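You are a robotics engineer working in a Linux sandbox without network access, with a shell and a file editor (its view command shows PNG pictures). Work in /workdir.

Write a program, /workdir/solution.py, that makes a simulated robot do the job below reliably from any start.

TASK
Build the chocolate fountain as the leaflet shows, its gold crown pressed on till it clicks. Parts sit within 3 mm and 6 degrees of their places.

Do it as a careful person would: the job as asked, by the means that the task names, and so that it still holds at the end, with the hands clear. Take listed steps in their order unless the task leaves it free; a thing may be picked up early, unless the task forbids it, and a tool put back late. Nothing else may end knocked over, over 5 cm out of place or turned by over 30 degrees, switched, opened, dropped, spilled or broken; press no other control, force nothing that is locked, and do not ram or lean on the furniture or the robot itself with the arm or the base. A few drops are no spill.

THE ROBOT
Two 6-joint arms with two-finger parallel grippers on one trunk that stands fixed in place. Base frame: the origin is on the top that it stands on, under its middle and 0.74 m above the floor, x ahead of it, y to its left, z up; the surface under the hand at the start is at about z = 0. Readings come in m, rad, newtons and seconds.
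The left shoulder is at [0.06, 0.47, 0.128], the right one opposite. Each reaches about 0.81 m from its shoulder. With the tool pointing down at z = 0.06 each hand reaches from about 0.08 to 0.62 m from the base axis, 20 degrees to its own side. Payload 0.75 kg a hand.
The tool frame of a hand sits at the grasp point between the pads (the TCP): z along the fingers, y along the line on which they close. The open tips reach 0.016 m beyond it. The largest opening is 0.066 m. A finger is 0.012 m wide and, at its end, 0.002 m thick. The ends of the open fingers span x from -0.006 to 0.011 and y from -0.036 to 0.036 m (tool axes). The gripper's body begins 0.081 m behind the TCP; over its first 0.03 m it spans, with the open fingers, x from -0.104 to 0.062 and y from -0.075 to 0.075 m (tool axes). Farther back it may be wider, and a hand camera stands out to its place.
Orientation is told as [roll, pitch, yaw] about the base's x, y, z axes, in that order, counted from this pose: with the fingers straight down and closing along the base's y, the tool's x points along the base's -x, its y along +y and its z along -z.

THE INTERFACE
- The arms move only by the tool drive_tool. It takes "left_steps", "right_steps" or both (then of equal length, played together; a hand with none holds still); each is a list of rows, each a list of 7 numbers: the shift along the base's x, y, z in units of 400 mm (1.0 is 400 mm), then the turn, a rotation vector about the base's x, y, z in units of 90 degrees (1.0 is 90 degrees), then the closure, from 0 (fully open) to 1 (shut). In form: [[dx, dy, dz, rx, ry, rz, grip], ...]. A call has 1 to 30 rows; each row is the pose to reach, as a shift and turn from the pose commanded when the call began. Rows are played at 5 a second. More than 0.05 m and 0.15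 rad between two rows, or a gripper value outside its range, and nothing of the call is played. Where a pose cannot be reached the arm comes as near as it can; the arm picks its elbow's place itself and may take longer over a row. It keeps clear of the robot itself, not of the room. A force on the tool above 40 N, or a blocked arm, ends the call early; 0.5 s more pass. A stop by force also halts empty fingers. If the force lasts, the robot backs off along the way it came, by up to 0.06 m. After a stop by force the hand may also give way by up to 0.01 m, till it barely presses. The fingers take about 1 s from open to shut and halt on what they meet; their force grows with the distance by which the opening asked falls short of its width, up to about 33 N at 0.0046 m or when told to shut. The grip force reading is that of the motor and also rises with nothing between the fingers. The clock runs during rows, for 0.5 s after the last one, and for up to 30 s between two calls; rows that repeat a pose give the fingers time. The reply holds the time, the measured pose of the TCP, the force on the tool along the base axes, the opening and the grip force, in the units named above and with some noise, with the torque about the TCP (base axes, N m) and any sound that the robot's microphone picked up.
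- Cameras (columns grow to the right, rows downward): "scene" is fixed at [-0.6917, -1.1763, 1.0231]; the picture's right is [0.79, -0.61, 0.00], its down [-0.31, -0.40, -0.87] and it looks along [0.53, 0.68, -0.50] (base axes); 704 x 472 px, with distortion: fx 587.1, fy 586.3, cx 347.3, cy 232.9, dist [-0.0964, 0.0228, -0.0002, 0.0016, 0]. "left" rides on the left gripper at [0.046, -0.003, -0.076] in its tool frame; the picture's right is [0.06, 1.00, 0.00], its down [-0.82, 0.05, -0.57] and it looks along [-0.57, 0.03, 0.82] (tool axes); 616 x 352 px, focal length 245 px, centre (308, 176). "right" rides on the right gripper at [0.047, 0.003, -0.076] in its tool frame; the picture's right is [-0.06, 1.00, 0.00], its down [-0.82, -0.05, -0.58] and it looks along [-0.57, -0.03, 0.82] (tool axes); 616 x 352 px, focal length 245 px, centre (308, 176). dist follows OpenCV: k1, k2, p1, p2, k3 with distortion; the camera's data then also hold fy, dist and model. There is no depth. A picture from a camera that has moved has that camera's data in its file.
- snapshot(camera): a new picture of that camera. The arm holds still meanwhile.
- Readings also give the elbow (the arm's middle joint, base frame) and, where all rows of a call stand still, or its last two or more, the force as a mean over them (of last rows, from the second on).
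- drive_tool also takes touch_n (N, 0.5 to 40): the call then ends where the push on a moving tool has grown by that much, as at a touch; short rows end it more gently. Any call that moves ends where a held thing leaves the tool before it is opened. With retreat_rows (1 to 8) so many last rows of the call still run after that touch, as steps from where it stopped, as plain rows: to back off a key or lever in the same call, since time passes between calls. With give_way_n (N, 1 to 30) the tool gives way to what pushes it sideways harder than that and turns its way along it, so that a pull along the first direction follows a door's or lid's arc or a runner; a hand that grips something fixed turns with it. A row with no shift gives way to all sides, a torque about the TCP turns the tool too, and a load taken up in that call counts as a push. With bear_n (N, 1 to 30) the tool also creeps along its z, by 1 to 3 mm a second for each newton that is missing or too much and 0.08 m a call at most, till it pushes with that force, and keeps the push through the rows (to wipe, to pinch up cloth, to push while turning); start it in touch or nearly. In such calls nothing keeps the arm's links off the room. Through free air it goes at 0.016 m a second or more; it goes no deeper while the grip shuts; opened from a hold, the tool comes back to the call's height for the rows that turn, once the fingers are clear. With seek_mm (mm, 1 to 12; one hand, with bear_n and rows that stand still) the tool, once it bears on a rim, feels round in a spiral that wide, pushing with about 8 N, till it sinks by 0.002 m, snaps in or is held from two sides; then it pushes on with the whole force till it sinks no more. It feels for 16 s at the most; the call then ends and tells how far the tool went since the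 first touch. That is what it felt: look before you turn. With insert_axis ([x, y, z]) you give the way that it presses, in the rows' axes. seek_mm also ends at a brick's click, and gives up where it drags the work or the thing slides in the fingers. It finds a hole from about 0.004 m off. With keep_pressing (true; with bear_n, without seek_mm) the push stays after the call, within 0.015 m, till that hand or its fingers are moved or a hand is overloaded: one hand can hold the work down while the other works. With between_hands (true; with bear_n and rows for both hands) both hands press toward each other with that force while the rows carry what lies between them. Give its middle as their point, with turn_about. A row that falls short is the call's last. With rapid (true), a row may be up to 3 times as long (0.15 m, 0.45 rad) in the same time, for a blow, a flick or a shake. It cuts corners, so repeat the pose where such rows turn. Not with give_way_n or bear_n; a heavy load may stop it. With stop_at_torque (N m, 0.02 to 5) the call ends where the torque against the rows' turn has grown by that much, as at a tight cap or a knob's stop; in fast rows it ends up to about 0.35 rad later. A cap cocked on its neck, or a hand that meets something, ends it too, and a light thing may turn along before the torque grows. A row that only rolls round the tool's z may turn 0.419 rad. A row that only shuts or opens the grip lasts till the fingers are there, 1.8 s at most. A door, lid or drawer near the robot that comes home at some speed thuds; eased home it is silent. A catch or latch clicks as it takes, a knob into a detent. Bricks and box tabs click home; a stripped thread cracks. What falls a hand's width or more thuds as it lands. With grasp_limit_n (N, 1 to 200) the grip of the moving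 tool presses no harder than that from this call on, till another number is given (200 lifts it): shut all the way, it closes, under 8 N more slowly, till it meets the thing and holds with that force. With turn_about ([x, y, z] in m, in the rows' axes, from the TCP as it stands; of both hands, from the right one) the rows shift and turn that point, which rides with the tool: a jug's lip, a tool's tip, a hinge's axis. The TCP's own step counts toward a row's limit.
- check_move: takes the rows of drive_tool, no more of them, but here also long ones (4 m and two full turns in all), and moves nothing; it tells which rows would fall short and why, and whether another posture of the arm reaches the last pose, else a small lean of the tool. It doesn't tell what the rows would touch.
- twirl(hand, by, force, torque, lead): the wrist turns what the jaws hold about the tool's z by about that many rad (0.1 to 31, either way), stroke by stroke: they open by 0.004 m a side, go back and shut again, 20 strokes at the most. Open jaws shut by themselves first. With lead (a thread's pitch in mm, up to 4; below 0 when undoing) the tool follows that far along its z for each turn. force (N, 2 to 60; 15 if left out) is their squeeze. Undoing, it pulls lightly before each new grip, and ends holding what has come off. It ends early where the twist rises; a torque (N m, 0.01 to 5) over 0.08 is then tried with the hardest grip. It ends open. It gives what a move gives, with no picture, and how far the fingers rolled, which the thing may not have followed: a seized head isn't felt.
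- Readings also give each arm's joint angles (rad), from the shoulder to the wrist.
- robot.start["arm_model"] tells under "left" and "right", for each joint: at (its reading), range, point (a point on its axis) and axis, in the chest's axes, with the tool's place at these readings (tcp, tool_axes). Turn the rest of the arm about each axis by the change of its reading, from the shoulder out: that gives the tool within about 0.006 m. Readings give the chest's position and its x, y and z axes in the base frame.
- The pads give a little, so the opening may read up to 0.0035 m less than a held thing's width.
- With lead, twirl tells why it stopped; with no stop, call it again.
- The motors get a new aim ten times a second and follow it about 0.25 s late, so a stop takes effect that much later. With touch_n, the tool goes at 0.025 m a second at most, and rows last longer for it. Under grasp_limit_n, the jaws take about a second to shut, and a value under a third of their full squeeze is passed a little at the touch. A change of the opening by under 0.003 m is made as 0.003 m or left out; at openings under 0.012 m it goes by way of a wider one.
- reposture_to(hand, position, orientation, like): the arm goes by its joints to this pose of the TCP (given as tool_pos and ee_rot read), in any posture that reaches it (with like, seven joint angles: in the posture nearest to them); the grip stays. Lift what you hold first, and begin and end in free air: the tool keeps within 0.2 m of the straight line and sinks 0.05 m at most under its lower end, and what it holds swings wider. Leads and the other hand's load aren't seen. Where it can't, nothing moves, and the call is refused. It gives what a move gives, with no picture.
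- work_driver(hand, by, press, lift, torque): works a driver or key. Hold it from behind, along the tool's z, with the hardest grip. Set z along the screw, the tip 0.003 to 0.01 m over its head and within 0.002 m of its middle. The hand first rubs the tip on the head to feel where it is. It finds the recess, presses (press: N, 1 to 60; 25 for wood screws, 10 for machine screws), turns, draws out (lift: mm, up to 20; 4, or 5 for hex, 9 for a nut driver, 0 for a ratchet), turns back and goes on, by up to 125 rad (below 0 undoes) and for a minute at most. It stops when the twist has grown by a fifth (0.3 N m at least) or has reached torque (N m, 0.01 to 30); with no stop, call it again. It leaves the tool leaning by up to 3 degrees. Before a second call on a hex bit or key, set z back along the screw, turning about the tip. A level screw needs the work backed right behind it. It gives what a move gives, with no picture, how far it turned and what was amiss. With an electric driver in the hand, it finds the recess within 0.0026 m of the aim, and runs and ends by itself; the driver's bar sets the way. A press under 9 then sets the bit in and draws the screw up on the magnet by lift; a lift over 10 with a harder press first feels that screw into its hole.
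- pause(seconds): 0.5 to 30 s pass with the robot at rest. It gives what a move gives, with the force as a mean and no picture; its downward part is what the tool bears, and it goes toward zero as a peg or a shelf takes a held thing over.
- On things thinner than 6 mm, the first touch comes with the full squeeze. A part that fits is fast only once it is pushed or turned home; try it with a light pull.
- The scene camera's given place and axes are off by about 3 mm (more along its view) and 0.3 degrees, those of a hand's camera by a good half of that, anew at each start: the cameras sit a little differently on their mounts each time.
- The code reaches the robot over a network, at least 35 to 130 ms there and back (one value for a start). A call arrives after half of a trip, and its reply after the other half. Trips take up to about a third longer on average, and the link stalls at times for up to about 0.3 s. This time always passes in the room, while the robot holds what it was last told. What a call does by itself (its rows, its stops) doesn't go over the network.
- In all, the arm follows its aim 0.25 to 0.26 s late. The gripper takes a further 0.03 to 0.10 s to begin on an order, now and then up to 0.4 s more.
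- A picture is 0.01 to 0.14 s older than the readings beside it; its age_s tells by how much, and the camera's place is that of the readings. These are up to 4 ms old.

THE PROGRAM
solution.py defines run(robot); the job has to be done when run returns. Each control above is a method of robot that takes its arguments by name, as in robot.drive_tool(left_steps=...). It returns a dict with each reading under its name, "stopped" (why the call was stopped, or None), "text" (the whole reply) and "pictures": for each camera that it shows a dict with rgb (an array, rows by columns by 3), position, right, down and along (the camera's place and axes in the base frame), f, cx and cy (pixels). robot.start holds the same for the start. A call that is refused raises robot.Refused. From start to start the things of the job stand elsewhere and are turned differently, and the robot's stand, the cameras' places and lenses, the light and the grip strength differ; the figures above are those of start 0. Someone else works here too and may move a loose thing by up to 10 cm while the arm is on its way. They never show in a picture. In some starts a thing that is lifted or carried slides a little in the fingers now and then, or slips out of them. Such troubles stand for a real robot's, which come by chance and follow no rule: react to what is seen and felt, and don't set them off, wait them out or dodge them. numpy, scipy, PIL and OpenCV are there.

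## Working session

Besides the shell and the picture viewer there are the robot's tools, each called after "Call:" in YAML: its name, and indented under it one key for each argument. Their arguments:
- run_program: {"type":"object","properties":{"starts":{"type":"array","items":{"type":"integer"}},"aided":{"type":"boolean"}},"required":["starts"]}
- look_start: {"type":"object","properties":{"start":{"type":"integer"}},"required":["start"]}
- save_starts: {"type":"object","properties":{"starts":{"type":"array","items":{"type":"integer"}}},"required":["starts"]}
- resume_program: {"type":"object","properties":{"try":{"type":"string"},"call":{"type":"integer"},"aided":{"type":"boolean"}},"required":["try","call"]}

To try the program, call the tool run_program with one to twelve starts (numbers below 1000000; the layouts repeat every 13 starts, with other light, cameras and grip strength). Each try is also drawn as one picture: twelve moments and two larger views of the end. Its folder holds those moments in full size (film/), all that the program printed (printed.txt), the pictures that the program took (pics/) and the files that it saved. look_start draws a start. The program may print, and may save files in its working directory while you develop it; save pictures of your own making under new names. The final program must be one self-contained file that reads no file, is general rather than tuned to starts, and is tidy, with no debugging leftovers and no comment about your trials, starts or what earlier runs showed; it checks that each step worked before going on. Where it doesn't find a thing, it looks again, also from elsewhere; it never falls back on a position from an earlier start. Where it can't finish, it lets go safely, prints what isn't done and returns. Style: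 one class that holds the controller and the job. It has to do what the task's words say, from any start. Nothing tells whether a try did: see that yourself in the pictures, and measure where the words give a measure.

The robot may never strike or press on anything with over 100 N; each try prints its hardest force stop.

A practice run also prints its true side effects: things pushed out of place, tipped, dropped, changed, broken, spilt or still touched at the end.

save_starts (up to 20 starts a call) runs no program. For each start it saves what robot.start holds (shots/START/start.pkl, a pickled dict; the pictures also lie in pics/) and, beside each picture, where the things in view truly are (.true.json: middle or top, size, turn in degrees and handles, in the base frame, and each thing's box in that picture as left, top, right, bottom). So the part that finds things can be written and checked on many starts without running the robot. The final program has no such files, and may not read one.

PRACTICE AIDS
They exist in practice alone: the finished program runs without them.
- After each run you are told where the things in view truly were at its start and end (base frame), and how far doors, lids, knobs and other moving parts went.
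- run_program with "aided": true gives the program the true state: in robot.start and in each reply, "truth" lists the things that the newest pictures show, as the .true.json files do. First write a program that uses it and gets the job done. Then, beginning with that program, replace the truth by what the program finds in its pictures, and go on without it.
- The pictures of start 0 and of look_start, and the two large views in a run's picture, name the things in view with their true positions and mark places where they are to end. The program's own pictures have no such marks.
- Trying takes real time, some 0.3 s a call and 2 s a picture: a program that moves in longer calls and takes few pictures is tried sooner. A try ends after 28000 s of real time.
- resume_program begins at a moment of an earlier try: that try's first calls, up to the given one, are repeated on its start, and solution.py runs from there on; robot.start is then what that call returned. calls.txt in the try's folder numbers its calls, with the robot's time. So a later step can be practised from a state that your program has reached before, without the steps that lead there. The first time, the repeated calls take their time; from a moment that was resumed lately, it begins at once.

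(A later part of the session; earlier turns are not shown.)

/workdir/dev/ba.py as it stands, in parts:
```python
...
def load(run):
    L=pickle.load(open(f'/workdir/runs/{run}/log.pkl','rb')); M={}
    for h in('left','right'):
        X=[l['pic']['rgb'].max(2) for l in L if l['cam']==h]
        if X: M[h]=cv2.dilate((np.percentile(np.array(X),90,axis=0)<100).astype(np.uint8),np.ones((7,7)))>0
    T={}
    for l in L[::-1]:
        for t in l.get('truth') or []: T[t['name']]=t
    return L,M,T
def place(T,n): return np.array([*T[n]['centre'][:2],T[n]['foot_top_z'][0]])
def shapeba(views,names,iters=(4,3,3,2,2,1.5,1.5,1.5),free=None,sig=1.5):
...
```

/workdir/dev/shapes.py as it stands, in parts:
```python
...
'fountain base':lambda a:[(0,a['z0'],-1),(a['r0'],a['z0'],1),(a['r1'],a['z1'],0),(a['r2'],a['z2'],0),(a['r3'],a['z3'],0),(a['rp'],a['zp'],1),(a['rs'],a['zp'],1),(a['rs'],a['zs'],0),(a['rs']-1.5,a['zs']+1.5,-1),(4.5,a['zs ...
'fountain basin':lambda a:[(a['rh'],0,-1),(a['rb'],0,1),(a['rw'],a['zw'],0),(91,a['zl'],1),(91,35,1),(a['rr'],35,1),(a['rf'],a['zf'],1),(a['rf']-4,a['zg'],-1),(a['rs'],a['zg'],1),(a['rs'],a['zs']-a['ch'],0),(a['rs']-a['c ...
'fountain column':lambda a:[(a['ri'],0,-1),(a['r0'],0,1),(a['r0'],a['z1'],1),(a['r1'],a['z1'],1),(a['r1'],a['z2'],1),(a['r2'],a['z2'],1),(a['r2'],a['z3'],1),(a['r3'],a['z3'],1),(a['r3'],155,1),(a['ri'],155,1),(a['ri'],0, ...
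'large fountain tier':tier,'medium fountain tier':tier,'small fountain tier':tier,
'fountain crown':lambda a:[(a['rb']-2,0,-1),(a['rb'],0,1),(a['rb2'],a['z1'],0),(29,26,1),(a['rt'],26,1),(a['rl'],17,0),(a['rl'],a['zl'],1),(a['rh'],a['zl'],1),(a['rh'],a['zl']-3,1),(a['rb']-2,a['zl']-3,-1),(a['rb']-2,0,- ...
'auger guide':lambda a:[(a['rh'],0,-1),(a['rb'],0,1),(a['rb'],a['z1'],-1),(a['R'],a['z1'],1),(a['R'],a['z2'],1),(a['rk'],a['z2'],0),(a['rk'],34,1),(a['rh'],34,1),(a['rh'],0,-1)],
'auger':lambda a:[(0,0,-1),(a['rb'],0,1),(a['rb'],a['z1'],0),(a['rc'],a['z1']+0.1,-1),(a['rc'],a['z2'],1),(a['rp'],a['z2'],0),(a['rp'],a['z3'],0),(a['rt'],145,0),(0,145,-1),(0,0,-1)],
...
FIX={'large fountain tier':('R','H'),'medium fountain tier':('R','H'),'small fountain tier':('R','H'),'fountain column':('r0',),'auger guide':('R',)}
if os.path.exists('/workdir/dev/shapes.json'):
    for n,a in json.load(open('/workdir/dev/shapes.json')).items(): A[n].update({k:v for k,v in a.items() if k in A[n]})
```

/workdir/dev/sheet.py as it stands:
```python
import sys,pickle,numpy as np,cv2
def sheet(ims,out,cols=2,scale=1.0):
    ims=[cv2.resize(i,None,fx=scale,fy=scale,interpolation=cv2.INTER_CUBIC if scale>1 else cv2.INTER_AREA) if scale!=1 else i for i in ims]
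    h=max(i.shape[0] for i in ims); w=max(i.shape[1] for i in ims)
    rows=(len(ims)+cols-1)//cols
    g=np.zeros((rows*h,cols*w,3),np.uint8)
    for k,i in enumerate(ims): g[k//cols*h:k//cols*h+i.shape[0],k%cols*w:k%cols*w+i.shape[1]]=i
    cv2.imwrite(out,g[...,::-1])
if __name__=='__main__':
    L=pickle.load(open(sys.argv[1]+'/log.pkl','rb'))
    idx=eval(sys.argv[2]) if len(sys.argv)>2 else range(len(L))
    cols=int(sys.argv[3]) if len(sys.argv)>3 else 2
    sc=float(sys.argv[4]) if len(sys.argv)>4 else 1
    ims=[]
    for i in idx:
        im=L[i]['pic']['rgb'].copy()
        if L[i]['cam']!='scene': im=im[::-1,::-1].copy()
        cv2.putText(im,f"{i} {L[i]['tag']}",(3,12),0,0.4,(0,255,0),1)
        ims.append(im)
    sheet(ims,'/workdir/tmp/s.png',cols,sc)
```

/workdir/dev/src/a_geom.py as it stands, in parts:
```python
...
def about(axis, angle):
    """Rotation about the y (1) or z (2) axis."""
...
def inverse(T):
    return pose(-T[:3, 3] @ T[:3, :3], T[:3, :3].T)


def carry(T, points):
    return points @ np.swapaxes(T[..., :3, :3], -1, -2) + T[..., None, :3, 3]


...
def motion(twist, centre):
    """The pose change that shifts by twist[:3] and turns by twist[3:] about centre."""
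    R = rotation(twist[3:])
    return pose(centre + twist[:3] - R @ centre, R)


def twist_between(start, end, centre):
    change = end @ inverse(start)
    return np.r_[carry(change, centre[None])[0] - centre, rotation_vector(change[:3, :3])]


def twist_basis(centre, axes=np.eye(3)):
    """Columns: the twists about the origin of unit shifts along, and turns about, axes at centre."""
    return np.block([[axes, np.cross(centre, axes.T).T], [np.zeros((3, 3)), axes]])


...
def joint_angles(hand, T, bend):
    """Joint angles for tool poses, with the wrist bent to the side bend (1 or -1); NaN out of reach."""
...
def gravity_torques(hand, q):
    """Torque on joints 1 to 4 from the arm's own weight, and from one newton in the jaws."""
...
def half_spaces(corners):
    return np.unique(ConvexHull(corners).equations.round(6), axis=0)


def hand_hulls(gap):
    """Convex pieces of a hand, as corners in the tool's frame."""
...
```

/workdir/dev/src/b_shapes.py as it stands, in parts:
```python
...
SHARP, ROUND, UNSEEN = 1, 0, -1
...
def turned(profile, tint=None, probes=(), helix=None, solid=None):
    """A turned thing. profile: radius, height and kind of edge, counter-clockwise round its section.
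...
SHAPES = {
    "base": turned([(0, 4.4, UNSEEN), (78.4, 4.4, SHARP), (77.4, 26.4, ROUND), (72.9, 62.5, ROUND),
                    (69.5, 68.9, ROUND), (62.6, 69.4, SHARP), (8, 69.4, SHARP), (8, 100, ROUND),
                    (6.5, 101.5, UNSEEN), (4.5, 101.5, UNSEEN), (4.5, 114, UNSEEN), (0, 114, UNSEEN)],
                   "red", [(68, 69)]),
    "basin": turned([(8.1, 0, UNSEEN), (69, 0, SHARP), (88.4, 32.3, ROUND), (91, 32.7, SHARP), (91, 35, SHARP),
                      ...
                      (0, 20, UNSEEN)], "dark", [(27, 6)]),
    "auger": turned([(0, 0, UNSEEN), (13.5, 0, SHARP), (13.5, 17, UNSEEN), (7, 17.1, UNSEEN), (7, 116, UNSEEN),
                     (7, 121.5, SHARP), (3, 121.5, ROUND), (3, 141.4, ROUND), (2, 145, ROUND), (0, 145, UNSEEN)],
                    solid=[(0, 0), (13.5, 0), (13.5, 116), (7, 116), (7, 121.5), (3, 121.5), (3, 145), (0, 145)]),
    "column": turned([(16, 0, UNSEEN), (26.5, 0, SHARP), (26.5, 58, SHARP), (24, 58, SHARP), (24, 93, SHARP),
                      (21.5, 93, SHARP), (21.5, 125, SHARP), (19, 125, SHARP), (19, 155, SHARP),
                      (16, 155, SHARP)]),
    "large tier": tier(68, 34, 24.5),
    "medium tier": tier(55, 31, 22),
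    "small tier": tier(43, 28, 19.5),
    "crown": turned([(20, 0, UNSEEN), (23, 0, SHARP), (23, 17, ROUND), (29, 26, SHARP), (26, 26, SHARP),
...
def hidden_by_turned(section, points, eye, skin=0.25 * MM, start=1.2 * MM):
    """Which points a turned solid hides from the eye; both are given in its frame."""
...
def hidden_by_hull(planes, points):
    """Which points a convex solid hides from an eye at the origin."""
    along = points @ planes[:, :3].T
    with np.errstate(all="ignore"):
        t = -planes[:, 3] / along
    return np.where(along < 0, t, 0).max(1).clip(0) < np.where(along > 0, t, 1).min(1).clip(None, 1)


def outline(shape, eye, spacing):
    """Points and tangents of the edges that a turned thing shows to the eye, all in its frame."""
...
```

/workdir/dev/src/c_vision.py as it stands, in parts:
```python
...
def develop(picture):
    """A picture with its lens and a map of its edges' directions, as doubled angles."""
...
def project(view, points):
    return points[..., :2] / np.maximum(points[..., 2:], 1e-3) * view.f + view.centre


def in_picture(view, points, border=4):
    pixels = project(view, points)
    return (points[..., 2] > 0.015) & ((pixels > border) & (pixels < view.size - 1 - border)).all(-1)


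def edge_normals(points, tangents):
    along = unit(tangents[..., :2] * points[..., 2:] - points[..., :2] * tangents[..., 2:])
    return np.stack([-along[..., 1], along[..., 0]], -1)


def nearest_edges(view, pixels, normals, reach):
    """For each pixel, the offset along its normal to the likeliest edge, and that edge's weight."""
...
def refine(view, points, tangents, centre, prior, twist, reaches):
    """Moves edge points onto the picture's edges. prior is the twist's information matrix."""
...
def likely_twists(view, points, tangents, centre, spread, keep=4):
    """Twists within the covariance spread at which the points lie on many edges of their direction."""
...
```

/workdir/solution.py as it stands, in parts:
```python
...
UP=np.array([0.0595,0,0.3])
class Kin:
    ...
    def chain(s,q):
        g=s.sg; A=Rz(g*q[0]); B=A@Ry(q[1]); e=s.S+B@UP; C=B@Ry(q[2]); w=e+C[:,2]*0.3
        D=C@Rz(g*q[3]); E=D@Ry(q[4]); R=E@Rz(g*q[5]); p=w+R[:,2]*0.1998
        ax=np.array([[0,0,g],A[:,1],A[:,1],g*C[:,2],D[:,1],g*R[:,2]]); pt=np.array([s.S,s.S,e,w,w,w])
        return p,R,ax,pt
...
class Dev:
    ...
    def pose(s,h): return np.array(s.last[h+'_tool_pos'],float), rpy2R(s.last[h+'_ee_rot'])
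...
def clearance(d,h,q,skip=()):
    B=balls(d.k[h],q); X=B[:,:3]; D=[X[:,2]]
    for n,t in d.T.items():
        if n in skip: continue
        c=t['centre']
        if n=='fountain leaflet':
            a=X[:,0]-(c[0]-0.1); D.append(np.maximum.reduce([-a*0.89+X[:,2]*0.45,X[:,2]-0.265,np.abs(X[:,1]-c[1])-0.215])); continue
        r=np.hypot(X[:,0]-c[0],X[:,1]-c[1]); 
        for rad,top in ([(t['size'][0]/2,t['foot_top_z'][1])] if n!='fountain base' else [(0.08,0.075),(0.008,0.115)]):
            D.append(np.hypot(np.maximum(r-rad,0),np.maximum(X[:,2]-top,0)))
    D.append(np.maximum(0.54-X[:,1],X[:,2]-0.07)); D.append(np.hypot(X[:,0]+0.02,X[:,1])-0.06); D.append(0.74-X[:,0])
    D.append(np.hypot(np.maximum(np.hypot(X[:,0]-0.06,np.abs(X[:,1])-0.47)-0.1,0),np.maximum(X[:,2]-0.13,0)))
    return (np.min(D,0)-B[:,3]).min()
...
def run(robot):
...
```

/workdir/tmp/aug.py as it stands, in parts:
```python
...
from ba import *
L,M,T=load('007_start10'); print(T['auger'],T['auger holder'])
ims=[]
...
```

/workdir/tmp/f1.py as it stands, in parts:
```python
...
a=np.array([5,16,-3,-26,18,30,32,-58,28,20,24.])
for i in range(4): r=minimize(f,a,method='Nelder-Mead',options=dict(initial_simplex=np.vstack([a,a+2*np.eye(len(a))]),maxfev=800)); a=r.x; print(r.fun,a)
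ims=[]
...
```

View /workdir/tmp/s.png

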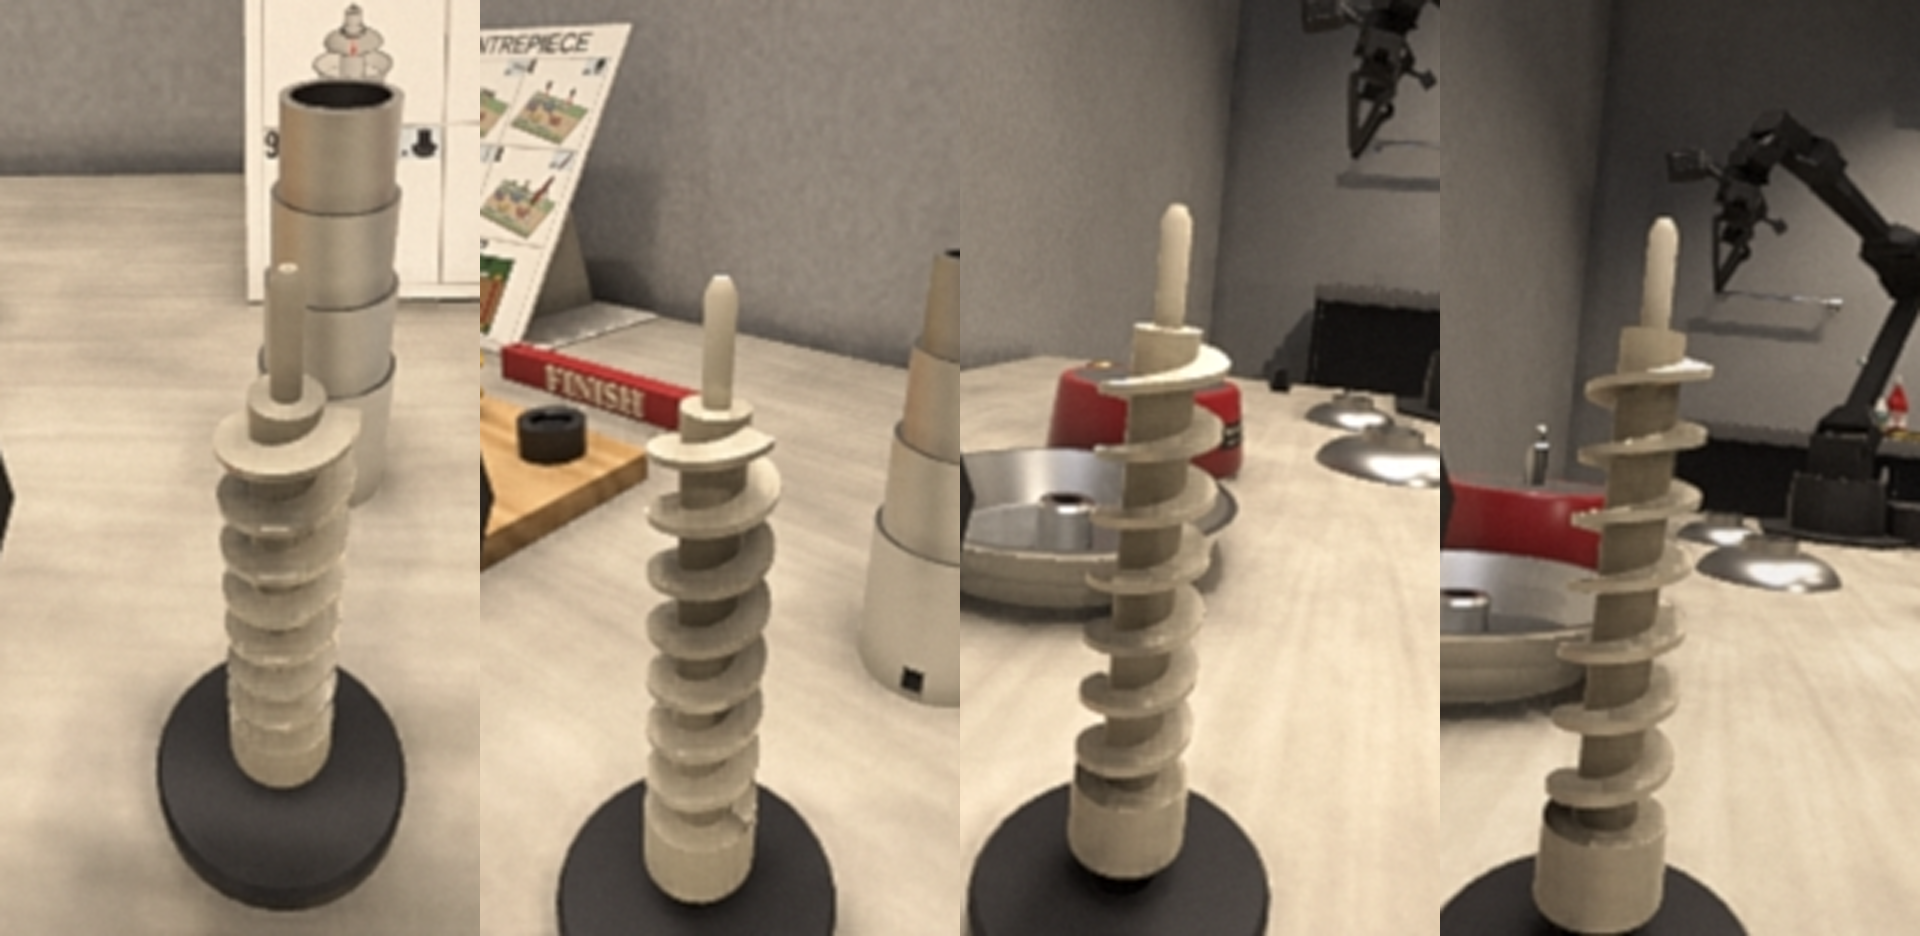

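```bash
cd /workdir/dev/src && python3 - <<'E'
s=open('b_shapes.py').read()
a=s.index('    "auger": turned('); b=s.index('    "column": turned(')
s=s[:a]+'''    "auger": turned([(0, 0, UNSEEN), (13.5, 0, SHARP), (13.5, 17, SHARP), (7, 17.1, UNSEEN), (7, 121.5, SHARP),
                     (3, 121.5, ROUND), (3, 141.4, ROUND), (2, 145, ROUND), (0, 145, UNSEEN)],
                    helix=(13.5 * MM, 14 * MM, 7, (114 * MM, 116 * MM)),
                    solid=[(0, 0), (13.5, 0), (13.5, 116), (7, 116), (7, 121.5), (3, 121.5), (3, 145), (0, 145)]),
'''+s[b:]
open('b_shapes.py','w').write(s)
E
cat > e_state.py <<'E'
# ---------------------------------------------------------------- the controller and the job

ARM_ERRORS = {
    "offset": np.array([2.5, 2.5, 2.5, 4, 4, 4]) * DEG,
    "sag": np.array([0.006, 0.008, 0.015, 0.015]),
    "stand": np.array([8 * MM] * 3 + [0.5 * DEG] * 2),
    "mount": np.array([1.5 * MM] * 3 + [0.2 * DEG] * 3),
    "drift": np.array([0.5 * MM] * 3 + [0.12 * DEG] * 3),
    "load": np.zeros(4),
}
READING_NOISE = np.array([0.15 * MM] * 3 + [0.04 * DEG] * 3)
GOOD_FIT = 0.42


def spread(level, height, tilt, yaw=0.0):
    """Standard deviations of a pose, from millimetres and degrees."""
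    return np.array([level * MM, level * MM, height * MM, tilt * DEG, tilt * DEG, yaw * DEG])


class FountainBuilder:
    """Estimates where everything is, moves the two arms and does the steps of the leaflet."""

    def __init__(self, robot):
        self.robot = robot
        self.slots, deviations = {}, []
        blocks = [((hand, kind), sigma) for hand in HANDS for kind, sigma in ARM_ERRORS.items()]
        for key, sigma in blocks + [(name, np.zeros(6)) for name in SHAPES]:
            self.slots[key] = slice(len(deviations), len(deviations) + len(sigma))
            deviations += list(sigma)
        self.x, self.P = np.zeros(len(deviations)), np.diag(np.square(deviations))
        self.things, self.leaflet, self.tower = {}, None, ["base"]
        self.motors, self.gap, self.mount = {}, {}, {}
        self.grip = dict.fromkeys(HANDS, 0.0)
        self.take(robot.start)
        for hand in HANDS:
            picture = robot.start["pictures"][hand]
            axes = Rotation.from_matrix(np.array([picture[k] for k in ("right", "down", "along")]).T)
            self.mount[hand] = inverse(chain(hand, self.motors[hand])[0]) @ pose(picture["position"], axes.as_matrix())

    # ------------------------------------------------------------ what is known

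    def take(self, reply):
        """Takes over the readings of a reply."""
        self.reply, motors = reply, {}
        for hand in HANDS:
            coarse = np.delete(np.array(reply[hand + "_joint angles"], float), 2)
            R = Rotation.from_euler("xyz", reply[hand + "_ee_rot"]).as_matrix() @ FINGERS_DOWN
            fine = joint_angles(hand, pose(reply[hand + "_tool_pos"], R), np.sign(coarse[4]) or 1)
            motors[hand] = fine if np.abs(fine - coarse).max() < 0.02 else coarse
        self.assume(motors, {hand: reply[hand + "_finger_gap"] for hand in HANDS})
        return reply

    def assume(self, motors, gap):
        """Puts the arms' model into a posture. The error that the model leaves fades with the way gone."""
        for hand, before in self.motors.items():
            way = np.abs(motors[hand] - before) @ [0.5, 0.5, 0.4, 0.1, 0.2, 0.05]
            if way > 0:
                kept, slot = np.exp(-way / 0.3), self.slots[hand, "drift"]
                self.x[slot] *= kept
                self.P[slot] *= kept
                self.P[:, slot] *= kept
                self.P[slot, slot] += np.diag((1 - kept ** 2) * ARM_ERRORS["drift"] ** 2 + READING_NOISE ** 2)
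        self.motors, self.gap = motors, gap

    def error(self, hand, kind):
        return self.x[self.slots[hand, kind]]

    def reset(self, key, sigma):
        slot = self.slots[key]
        self.x[slot] = self.P[slot] = self.P[:, slot] = 0
        self.P[slot, slot] = np.diag(sigma ** 2)

    def loosen(self, key, sigma):
        self.P[self.slots[key], self.slots[key]] += np.diag(sigma ** 2)

    def play(self, hand, q):
        """By how much the links stand off the motors' angles."""
        own, load = gravity_torques(hand, q)
        return self.error(hand, "offset") + np.r_[0, self.error(hand, "sag") * own + self.error(hand, "load") * load, 0]

    def joints(self, hand):
        return self.motors[hand] + self.play(hand, self.motors[hand])

    def stand(self, hand):
        return motion(np.r_[self.error(hand, "stand"), 0], SHOULDER[hand])

    def frame(self, name):
        """The pose of a tool or a thing, and its twist about the origin per unit of each error."""
        J = np.zeros((6, len(self.x)))
        if name is None:
            return np.eye(4), J
        if name in HANDS:
            T, origins, axes = chain(name, self.joints(name))
            T, hinges = self.stand(name) @ T, np.c_[np.cross(origins, axes), axes].T
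            own, load = gravity_torques(name, self.motors[name])
            columns = {"offset": hinges, "sag": hinges[:, 1:5] * own, "load": hinges[:, 1:5] * load,
                       "stand": twist_basis(SHOULDER[name])[:, :5], "drift": twist_basis(T[:3, 3])}
            for kind, block in columns.items():
                J[:, self.slots[name, kind]] = block
            return motion(self.error(name, "drift"), T[:3, 3]) @ T, J
        return self.attached(self.things[name].parent, self.things[name].pose, name)

    def attached(self, parent, local, key):
        T, J = self.frame(parent)
        placed = T @ motion(self.x[self.slots[key]], local[:3, 3]) @ local
        J[:, self.slots[key]] = twist_basis(placed[:3, 3], T[:3, :3])
        return placed, J

    def camera(self, hand):
        return self.attached(hand, self.mount[hand], (hand, "mount"))

    def where(self, name):
        return self.frame(name)[0]

    def put(self, name, parent, T, sigma):
        """From now on a thing rides on parent (None: the table); sigma is in the parent's axes."""
        self.things[name] = Record(parent=parent, pose=inverse(self.where(parent)) @ T)
        self.reset(name, sigma)

    # ------------------------------------------------------------ seeing

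    def look(self, hand):
        view = develop(self.robot.snapshot(camera=hand)["pictures"][hand])
        view.hand, view.motors, view.gap = hand, self.motors, self.gap
        return view

    def hand_shadows(self, hand, to_camera):
        """The hands' convex pieces in the camera's frame, a little enlarged."""
        hulls = []
        for owner in HANDS:
            T, own = to_camera @ self.where(owner), owner == hand
            for corners in hand_hulls(self.gap[owner])[:4 if own else None]:
                hulls.append(half_spaces(carry(T, corners)) - [0, 0, 0, (1.2 if own else 2.5) * MM])
        return hulls

    def edges_in_view(self, view, names):
        """The points and tangents of the things' edges that nothing known hides from the camera."""
        to_camera = inverse(self.camera(view.hand)[0])
        poses = {name: to_camera @ self.where(name) for name in self.things}
        hulls, points, tangents = self.hand_shadows(view.hand, to_camera), [], []
        for name in names:
            T, eye = poses[name], inverse(poses[name])[:3, 3]
            spacing = 2.5 * np.linalg.norm(eye - UP * SHAPES[name].height / 2) / view.f
            local, along = outline(SHAPES[name], eye, spacing)
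            placed = carry(T, local)
            seen = in_picture(view, placed)
            for planes in hulls:
                seen[seen] = ~hidden_by_hull(planes, placed[seen])
            for other in poses.keys() - {name}:
                back = inverse(poses[other])
                seen[seen] = ~hidden_by_turned(SHAPES[other].section, carry(back, placed[seen]), back[:3, 3], -0.3 * MM)
            points.append(placed[seen])
            tangents.append(along[seen] @ T[:3, :3].T)
        return np.vstack(points), np.vstack(tangents)

    def in_camera(self, hand, name, centre):
        """A thing's pose in a camera's frame, and its twist about centre per unit of each error."""
        (camera, J_camera), (T, J) = self.camera(hand), self.frame(name)
        basis = twist_basis(carry(camera, centre[None])[0], camera[:3, :3])
        return inverse(camera) @ T, np.linalg.solve(basis, J - J_camera)

    def measure(self, view, *names, least=GOOD_FIT):
        """Fits things to a picture as one piece that moves as the first, and learns from a good fit.

        Returns the share of their edges that was found, or None if too little of them is in view.
        """
        now = self.motors, self.gap
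        self.assume(view.motors, view.gap)
        fit = self.fit(view, names)
        if fit and fit.score >= least:
            self.learn(view.hand, names[0], fit)
        self.assume(*now)
        return fit and fit.score

    def fit(self, view, names):
        points, tangents = self.edges_in_view(view, names)
        if len(points) < 25:
            return None
        centre = points.mean(0)
        start, J = self.in_camera(view.hand, names[0], centre)
        size, away = np.linalg.norm(points - centre, axis=1).mean(), np.linalg.norm(centre)
        pixel, sight = away / view.f, np.r_[centre / away, 0, 0, 0]
        noise = (np.diag([(0.1 * MM) ** 2 + (0.15 * pixel) ** 2] * 3 + [(0.3 * pixel / size) ** 2] * 3)
                 + np.outer(sight, sight) * (0.25 * pixel * away / size) ** 2)
        doubt = J @ self.P @ J.T + noise
        prior = np.linalg.inv(1.5 * doubt)
        fits = [refine(view, points, tangents, centre, prior, twist, (3, 3, 2, 1.5))
                for twist in likely_twists(view, points[::2], tangents[::2], centre, doubt)]
        best = max(fits, key=lambda fit: fit.score - 0.004 * fit.surprise)
        best.centre, best.noise, best.pose = centre, noise, motion(best.twist, centre) @ start
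        best.pull, best.count = prior @ best.twist, len(points)
        return best

    def learn(self, hand, name, fit):
        """The iterated Kalman update by a fitted pose."""
        before, H = self.x.copy(), fit.information
        for _ in range(3):
            T, J = self.in_camera(hand, name, fit.centre)
            gain = self.P @ J.T @ np.linalg.inv(np.eye(6) + H @ (J @ self.P @ J.T + fit.noise))
            self.x = before + gain @ (H @ (twist_between(T, fit.pose, fit.centre) + J @ (self.x - before)) + fit.pull)
        self.P = self.P - gain @ H @ J @ self.P
        self.P = (self.P + self.P.T) / 2

E
cd /workdir; cat > dev/build.py <<'E'
import glob,sys
src=''.join(open(f).read() for f in sorted(glob.glob('/workdir/dev/src/[a-y]_*.py')))
open('/workdir/dev/main.py','w').write(src)
if len(sys.argv)>1:
    extra='' if sys.argv[1]=='final' else '\n\n'+open('/workdir/dev/debug.py').read()+'\n\n'+open(sys.argv[1]).read()
    open('/workdir/solution.py','w').write(src+extra)
E
cat > dev/off.py <<'E'
import sys,pickle,time; sys.path.insert(0,'/workdir/dev')
from main import *
from sheet import sheet
np.set_printoptions(precision=2,suppress=True,linewidth=200)
NAMES={'base':'fountain base','basin':'fountain basin','auger':'auger','holder':'auger holder','column':'fountain column','large tier':'large fountain tier','medium tier':'medium fountain tier','small tier':'small fountain tier','crown':'fountain crown','guide':'auger guide','leaflet':'fountain leaflet'}
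def overlay(b,view,names,sc=2,half=None):
    now=b.motors,b.gap; b.motors,b.gap=view.motors,view.gap
    P,_=b.edges_in_view(view,names); b.motors,b.gap=now
    im=cv2.resize(view.image.clip(0,255).astype(np.uint8),None,fx=sc,fy=sc,interpolation=cv2.INTER_CUBIC); U=(project(view,P)+0.5)*sc-0.5
    for a in U[::2]: cv2.circle(im,tuple(int(x) for x in np.round(a*8)),5,(0,255,0),-1,cv2.LINE_AA,3)
    if half and len(U):
        m=((U.min(0)+U.max(0))/2).astype(int); k=half*sc; im=cv2.copyMakeBorder(im,k,k,k,k,0)[m[1]:m[1]+2*k,m[0]:m[0]+2*k]
    return np.ascontiguousarray(im[::-1,::-1])
def oldlog(run):
    L=pickle.load(open(f'/workdir/runs/{run}/log.pkl','rb')); T={}
    for l in L[::-1]:
        for t in l.get('truth') or []: T[t['name']]=t
    s=int(run.split('start')[1])%13; st=pickle.load(open(f'/workdir/shots/{s}/start.pkl','rb'))
    b=FountainBuilder(Record(start=st))
    def view(l):
        b.take(l['last']); v=develop(l['pic']); v.hand,v.motors,v.gap=l['cam'],b.motors,b.gap; return v
    return L,T,b,view
E
python3 dev/build.py; cat > tmp/t1.py <<'E'
import sys; sys.path.insert(0,'dev')
from off import *
L,T,b,view=oldlog(sys.argv[1]); B=np.array(T['fountain base']['centre'])*[1,1,0]
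b.put('base',None,pose(B+[0.01,-0.01,0]),spread(15,0,0))
rng=np.random.default_rng(int(sys.argv[2])); ims=[]
for h in HANDS:
    idx=[i for i in rng.permutation(len(L)) if L[i]['cam']==h]
    for n,i in enumerate(idx[:22]):
        v=view(L[i]); t=time.time(); f=b.fit(v,['base'])
        if f is None: continue
        if f.score>GOOD_FIT: b.learn(h,'base',f)
        print(h,i,'n',f.count,'sc %.2f sur %.1f'%(f.score,f.surprise),f.twist[:3]*1e3,f.twist[3:]/DEG,'%.2fs'%(time.time()-t))
        if n<4: ims.append(overlay(b,v,['base'],2,110))
    for k in ('offset','sag','stand','mount'): print(k,b.error(h,k)*1e3,np.sqrt(np.diag(b.P))[b.slots[h,k]]*1e3)
print(b.where('base')[:3,3]-B)
sheet(ims,'tmp/s.png',4)
E
python3 tmp/t1.py 006_start7 0
```

```text
left 19 n 380 sc 0.78 sur 0.8 [ -6.41 -13.1  -14.87] [ 1.62 -2.1  -0.68] 0.64s
left 23 n 384 sc 0.88 sur 0.5 [ 0.   -1.18 -0.1 ] [-0.09 -0.57  0.7 ] 0.08s
left 8 n 348 sc 0.91 sur 1.5 [-0.89  1.96  0.95] [-0.64  0.18 -0.55] 0.03s
left 4 n 344 sc 0.88 sur 0.8 [ 0.43 -0.54  0.58] [-0.1   0.04 -0.24] 0.03s
left 30 n 338 sc 0.92 sur 0.1 [-0.25  0.09 -0.09] [-0.09 -0.07 -0.09] 0.04s
left 10 n 326 sc 0.94 sur 0.2 [ 0.02 -0.27  0.16] [-0.07 -0.05  0.1 ] 0.04s
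left 16 n 308 sc 0.95 sur 0.3 [-0.29  0.13  0.59] [-0.18  0.   -0.06] 0.03s
left 2 n 398 sc 0.93 sur 0.2 [ 0.06  0.23 -0.12] [-0.18  0.02 -0.07] 0.04s
left 20 n 371 sc 0.96 sur 0.7 [-0.46  0.18 -0.19] [-0.11 -0.25 -0.1 ] 0.03s
left 11 n 425 sc 0.86 sur 0.9 [-0.06  0.3   0.06] [-0.19  0.19  0.19] 0.04s
left 18 n 328 sc 0.79 sur 0.3 [ 0.33 -0.04  0.36] [0.18 0.02 0.1 ] 0.03s
left 3 n 309 sc 0.89 sur 0.3 [-0.2  -0.18  0.42] [-0.11 -0.07 -0.14] 0.03s
left 1 n 378 sc 0.89 sur 0.3 [ 0.07 -0.13 -0.05] [-0.12  0.1   0.09] 0.03s
left 28 n 362 sc 0.90 sur 0.1 [ 0.09 -0.1   0.21] [-0.04  0.   -0.06] 0.03s
left 24 n 320 sc 0.83 sur 0.1 [ 0.1  -0.18  0.43] [-0.02  0.03  0.01] 0.03s
left 17 n 355 sc 0.84 sur 0.2 [-0.27  0.16 -0.01] [ 0.08 -0.   -0.03] 0.03s
left 27 n 396 sc 0.83 sur 0.1 [ 0.17  0.05 -0.01] [-0.04  0.01  0.02] 0.03s
left 21 n 373 sc 0.86 sur 0.4 [-0.1  -0.06 -0.42] [ 0.11 -0.05 -0.08] 0.03s
left 0 n 346 sc 0.86 sur 0.3 [ 0.18 -0.41  0.07] [ 0.12 -0.03  0.01] 0.03s
left 6 n 285 sc 0.90 sur 0.3 [ 0.33 -0.15  0.  ] [-0.07  0.05  0.12] 0.03s
left 22 n 351 sc 0.89 sur 0.5 [-0.04 -0.11 -0.3 ] [ 0.22 -0.02 -0.07] 0.03s
left 26 n 350 sc 0.83 sur 0.7 [-0.02 -0.03  0.74] [-0.3  -0.08 -0.05] 0.03s
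offset [-15.43  -3.45  12.85 -10.47 -39.13   1.11] [16.51  8.74 17.24  1.31  4.03  5.27]
sag [ 0.3  -1.89  3.4   1.78] [0.48 3.82 6.52 5.85]
stand [-1.13 -3.72  0.55 -0.64 -1.79] [7.27 7.16 2.06 5.98 4.7 ]
mount [-0.81  0.5  -0.47 -1.95  1.42 -0.09] [0.6  0.59 1.2  2.03 2.27 3.47]
right 59 n 346 sc 0.91 sur 1.7 [14.16 -0.09 -2.61] [-2.85  2.68 -2.69] 0.60s
right 52 n 441 sc 0.84 sur 0.6 [0.93 1.76 0.64] [ 0.08  0.13 -0.  ] 0.05s
right 51 n 434 sc 0.85 sur 0.5 [ 0.   -0.13  0.95] [-0.2   0.04  0.  ] 0.04s
right 53 n 375 sc 0.89 sur 0.5 [ 0.01  0.87 -1.3 ] [-0.11  0.08 -0.26] 0.04s
right 67 n 392 sc 0.88 sur 1.1 [ 0.78 -0.13 -0.26] [0.08 0.19 0.25] 0.04s
right 42 n 356 sc 0.86 sur 0.4 [-0.16  0.64  0.37] [ 0.14 -0.09  0.03] 0.04s
right 41 n 340 sc 0.79 sur 1.7 [-1.66 -0.88  0.26] [ 0.25 -0.33  0.12] 0.03s
right 48 n 374 sc 0.83 sur 0.3 [ 0.3  -0.04  0.33] [-0.07  0.08  0.12] 0.03s
right 39 n 335 sc 0.82 sur 0.5 [-0.5  -0.16  0.03] [ 0.16 -0.1  -0.06] 0.03s
right 49 n 382 sc 0.83 sur 0.3 [ 0.02 -0.47  0.4 ] [ 0.01  0.02 -0.01] 0.03s
right 63 n 451 sc 0.84 sur 0.5 [-0.04  0.41  0.17] [-0.23 -0.05 -0.01] 0.04s
right 60 n 385 sc 0.87 sur 0.6 [ 0.06  0.56 -0.72] [-0.08  0.02 -0.05] 0.03s
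right 37 n 368 sc 0.89 sur 1.4 [ 0.3  -0.76  0.27] [-0.21  0.22 -0.03] 0.03s
right 64 n 452 sc 0.83 sur 0.4 [-0.03  0.39  0.22] [-0.17 -0.05  0.02] 0.04s
right 62 n 334 sc 0.92 sur 0.3 [-0.28 -0.56  0.2 ] [-0.03 -0.04  0.  ] 0.03s
right 65 n 454 sc 0.82 sur 0.1 [0.09 0.22 0.09] [-0.09 -0.01 -0.02] 0.04s
right 58 n 356 sc 0.87 sur 1.1 [-0.09 -0.46  0.82] [-0.3  -0.06 -0.09] 0.03s
right 50 n 410 sc 0.90 sur 0.3 [-0.15  0.28 -0.09] [ 0.1  -0.03 -0.03] 0.04s
right 35 n 426 sc 0.88 sur 1.1 [0.48 0.02 0.44] [-0.19  0.22  0.09] 0.04s
right 54 n 372 sc 0.95 sur 0.8 [-0.1  -0.5  -0.44] [ 0.26 -0.03 -0.04] 0.03s
right 55 n 423 sc 0.81 sur 0.6 [-0.02  0.43 -0.19] [ 0.14 -0.03  0.03] 0.04s
right 45 n 458 sc 0.83 sur 0.3 [ 0.18 -0.08  0.13] [-0.14  0.1  -0.1 ] 0.04s
offset [-31.12 -10.94  12.52  15.44  45.86  31.07] [13.13  9.17 21.87  1.64  4.04  5.22]
sag [ 0.35 -2.73  4.91  0.9 ] [0.49 4.96 7.29 5.74]
stand [ 3.49  4.73  0.33 -0.53  4.37] [6.72 6.25 2.13 6.51 4.77]
mount [ 1.56  1.   -0.34 -0.69  2.59 -0.14] [0.56 0.55 1.15 1.99 2.18 3.47]
[ 0.01 -0.    0.  ]
```

```bash
cd /workdir; cat > tmp/t2.py <<'E'
import sys; sys.path.insert(0,'dev')
from off import *
import main
from scipy.optimize import minimize
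L,T,b,view=oldlog('007_start10'); inv={v:k for k,v in NAMES.items()}
for n in SHAPES:
    t=T[NAMES[n]]; b.put(n,None,pose([*t['centre'][:2],t['foot_top_z'][0]],about(2,t['yaw']*DEG)),spread(1.5,0.1,0.1,0.5))
ims=[];V=[]
for i,l in enumerate(L):
    v=view(l); n=inv[l['tag']]; V.append(v); out=[]
    for m in ([n] if n!='auger' else ['holder','auger'])+(['base'] if n!='base' else []):
        f=b.fit(v,[m])
        if f is None: continue
        if f.score>GOOD_FIT: b.learn(v.hand,m,f)
        out.append('%s n%d sc %.2f sur %.1f %s'%(m,f.count,f.score,f.surprise,np.round(f.twist[:3]*1e3,1)))
    print(i,' | '.join(out))
def mk(a):
    return turned([(0, 0, UNSEEN), (a[0], 0, SHARP), (a[0], a[1], SHARP), (a[2], a[1]+.1, UNSEEN), (a[2], a[3], SHARP),(a[4], a[3], ROUND), (a[4], a[5], ROUND), (a[6], 145, ROUND), (0, 145, UNSEEN)],
       helix=(a[7] * MM, a[8] * MM, 7, (a[9] * MM, a[10] * MM)),solid=[(0, 0), (13.5, 0), (13.5, 116), (7, 116), (7, 121.5), (3, 121.5), (3, 145), (0, 145)])
A=V[7:12]+V[14:18]
def cost(a):
    SHAPES['auger']=mk(a); c=0
    for v,Tc in cams:
        eye=inverse(Tc)[:3,3]; X,t=outline(SHAPES['auger'],eye,0.001); X=carry(Tc,X); t=t@Tc[:3,:3].T; g=in_picture(v,X); X=X[g];t=t[g]
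        d,w=nearest_edges(v,project(v,X),edge_normals(X,t),2); c-=(w*np.exp(-0.5*(d/0.5)**2)).mean()
    return c/len(cams)
a=np.array([13.5,17,7,121.5,3,141.4,2,13.5,14,114,116.])
for rep in range(3):
    cams=[]
    for v in V[7:12]:
        b.assume(v.motors,v.gap); b.measure(v,'holder'); s=b.measure(v,'auger',least=0.6 if rep else 2); cams.append((v,b.in_camera(v.hand,'auger',np.zeros(3))[0]))
    if rep==0:
        best=min((cost(np.r_[a[:8],p,z,z+th]),p,z,th) for p in np.arange(13,15.1,0.25) for z in np.arange(110,120,0.5) for th in (2,)); print(best); a[8:]=best[1],best[2],best[2]+best[3]
    r=minimize(cost,a,method='Nelder-Mead',options=dict(initial_simplex=np.vstack([a,a+np.diag([.4]*8+[.05,.4,.4])]),maxfev=500)); a=r.x; print(r.fun,a); cost(a)
for v in V[7:12]: print(b.measure(v,'auger')); ims.append(overlay(b,v,['auger','holder'],3,140)[:,240:600])
sheet(ims,'tmp/s.png',5)
E
python3 tmp/t2.py
```

```text
0 basin n622 sc 0.89 sur 0.5 [-8.8  3.   3.5] | base n191 sc 0.67 sur 3.9 [-2.7  1.5  0.5]
1 basin n649 sc 0.85 sur 0.2 [ 0.1  1.  -0.5] | base n273 sc 0.73 sur 1.0 [-0.3  0.5  1.7]
2 basin n634 sc 0.72 sur 1.3 [-3.1  1.   1. ] | base n46 sc 0.52 sur 27.4 [ 0.7 -2.7  4.4]
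3 basin n724 sc 0.62 sur 8.0 [-1.4  3.2 -1.1] | base n78 sc 0.82 sur 10.9 [ 1.3 -0.2 -2.4]
4 basin n816 sc 0.71 sur 5.9 [-3.4  1.4 -0.5] | base n58 sc 0.64 sur 16.0 [ 3.  -0.3 -4. ]
5 basin n839 sc 0.65 sur 4.7 [ 1.7 -1.1 -1.7] | base n60 sc 0.66 sur 14.0 [-1.8  1.1  1. ]
6 holder n64 sc 0.98 sur 0.3 [ 0.7 -1.3 -0.5] | auger n304 sc 0.55 sur 0.3 [ 0.3 -0.6 -0.2]
7 holder n104 sc 0.95 sur 2.1 [-1.1 -0.5 -0.4] | auger n555 sc 0.42 sur 1.3 [-0.1 -0.4  0.9]
8 holder n118 sc 0.76 sur 3.1 [-0.7  1.2  0.7] | auger n588 sc 0.46 sur 8.7 [0.4 0.1 1.7]
9 holder n43 sc 0.99 sur 1.6 [-1.3  0.3  0.5] | auger n590 sc 0.58 sur 12.8 [0.4 0.  1.1]
10 holder n52 sc 0.99 sur 2.7 [-3.4 -1.2  2.4] | auger n598 sc 0.58 sur 12.7 [-0.1 -0.4  1.5] | base n67 sc 0.73 sur 2.3 [0.7 2.  2.7]
11 holder n31 sc 0.99 sur 3.3 [-0.4 -0.6  2.4] | auger n586 sc 0.58 sur 10.1 [ 0.3 -0.1 -1.6] | base n63 sc 0.62 sur 36.9 [ 0.3 -5.5 -5.5]
12 column n256 sc 0.64 sur 5.2 [-0.4  0.4  1.4]
13 column n520 sc 0.76 sur 0.7 [-0.3 -0.4  0.5]
14 column n592 sc 0.79 sur 0.3 [ 0.  -0.3 -0.3] | base n162 sc 0.79 sur 7.1 [-2.3  4.9  3.8]
15 column n603 sc 0.75 sur 0.6 [ 0.1 -0.4  0.2] | base n50 sc 0.80 sur 2.9 [-0.4  2.1  2.5]
16 column n510 sc 0.76 sur 0.4 [-0.4 -0.1  0.1] | base n61 sc 0.48 sur 2.4 [-0.2  1.4 -0.9]
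17 column n426 sc 0.76 sur 1.3 [-0.7  0.   0.2]
18 large tier n497 sc 0.52 sur 0.3 [7.9 5.4 2.9] | base n41 sc 0.87 sur 2.2 [ 2.4 -2.5 -1.3]
19 large tier n541 sc 0.76 sur 8.7 [ 0.6  1.3 -0.6]
20 large tier n544 sc 0.68 sur 2.4 [-0.8 -1.5 -1.6] | base n246 sc 0.61 sur 14.3 [ 1.4 -3.  -7. ]
21 large tier n461 sc 0.79 sur 2.0 [-0.2  0.7  1.4] | base n306 sc 0.62 sur 21.9 [-4.2 -1.4 -4.3]
22 large tier n457 sc 0.72 sur 0.9 [ 0.3 -0.7 -0.4] | base n227 sc 0.67 sur 33.8 [-0.7 -2.  -8.8]
23 large tier n399 sc 0.72 sur 3.3 [ 1.4 -1.8 -1.3] | base n122 sc 0.71 sur 3.1 [-0.3 -0.2  3.9]
24 medium tier n507 sc 0.64 sur 5.6 [-0.3 -1.4  2.3]
25 medium tier n522 sc 0.67 sur 0.5 [-0.1  0.   0.6] | base n32 sc 0.98 sur 7.9 [-0.3 -2.9  2. ]
26 medium tier n537 sc 0.81 sur 2.2 [-0.1  0.1 -0.5] | base n93 sc 0.78 sur 20.9 [  2.5  -6.1 -16. ]
27 medium tier n476 sc 0.86 sur 1.3 [ 0.4 -0.8  0.4]
28 medium tier n429 sc 0.72 sur 0.9 [-0.  -0.5 -0. ]
29 medium tier n370 sc 0.73 sur 1.0 [-0.  -0.6  0.2] | base n33 sc 0.83 sur 9.0 [ 0.6 -3.  -2.2]
30 small tier n484 sc 0.81 sur 2.6 [0.3 0.8 1.5]
31 small tier n527 sc 0.67 sur 0.4 [-0.   0.2 -0. ] | base n104 sc 0.56 sur 19.2 [-1.8 -3.4 -1.1]
32 small tier n519 sc 0.69 sur 1.3 [-0.4  0.2 -0.8] | base n192 sc 0.62 sur 20.0 [ 0.7 -2.4 -5.7]
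33 small tier n434 sc 0.71 sur 1.6 [-0.3 -0.5  0.8]
34 small tier n447 sc 0.70 sur 1.9 [-0.8  0.4  0.3]
35 small tier n378 sc 0.76 sur 1.2 [-0.1 -0.8  0.1]
36 guide n160 sc 0.76 sur 3.4 [ 3.3 -0.7 -1.2]
37 guide n228 sc 0.78 sur 0.8 [-0.  -0.4 -0.7]
38 guide n222 sc 0.76 sur 0.9 [-0.3 -0.7  0.2]
39 guide n256 sc 0.67 sur 0.7 [-0.3 -0.6  0.1]
40 guide n273 sc 0.66 sur 0.4 [-0.  -0.4  0.5]
41 guide n271 sc 0.66 sur 0.5 [ 0.3 -0.1  0.6]
42 crown n530 sc 0.79 sur 2.9 [ 1.2  1.2 -0.3]
43 crown n601 sc 0.62 sur 1.7 [-0.6 -0.4 -0.8]
44 crown n546 sc 0.61 sur 2.5 [ 0.8 -0.8 -0.6]
45 crown n577 sc 0.62 sur 1.9 [-0.4 -0.6 -0.6]
46 crown n485 sc 0.10 sur 5.0 [1.2 0.6 0.6]
(np.float64(-0.3486807592271163), np.float64(14.25), np.float64(115.0), 2)
-0.3864204496850444 [ 13.96  17.7    6.89 119.9    3.35 142.21   2.27  13.27  14.22 114.64 116.66]
-0.38911675212965086 [ 13.98  17.95   6.91 119.94   3.34 142.26   2.27  13.28  14.22 114.62 116.67]
-0.39174002286846066 [ 14.01  18.05   6.95 119.98   3.39 142.36   2.29  13.25  14.2  114.64 116.7 ]
0.36821437
0.4644611
0.5673845
0.5580229
0.57877564
```

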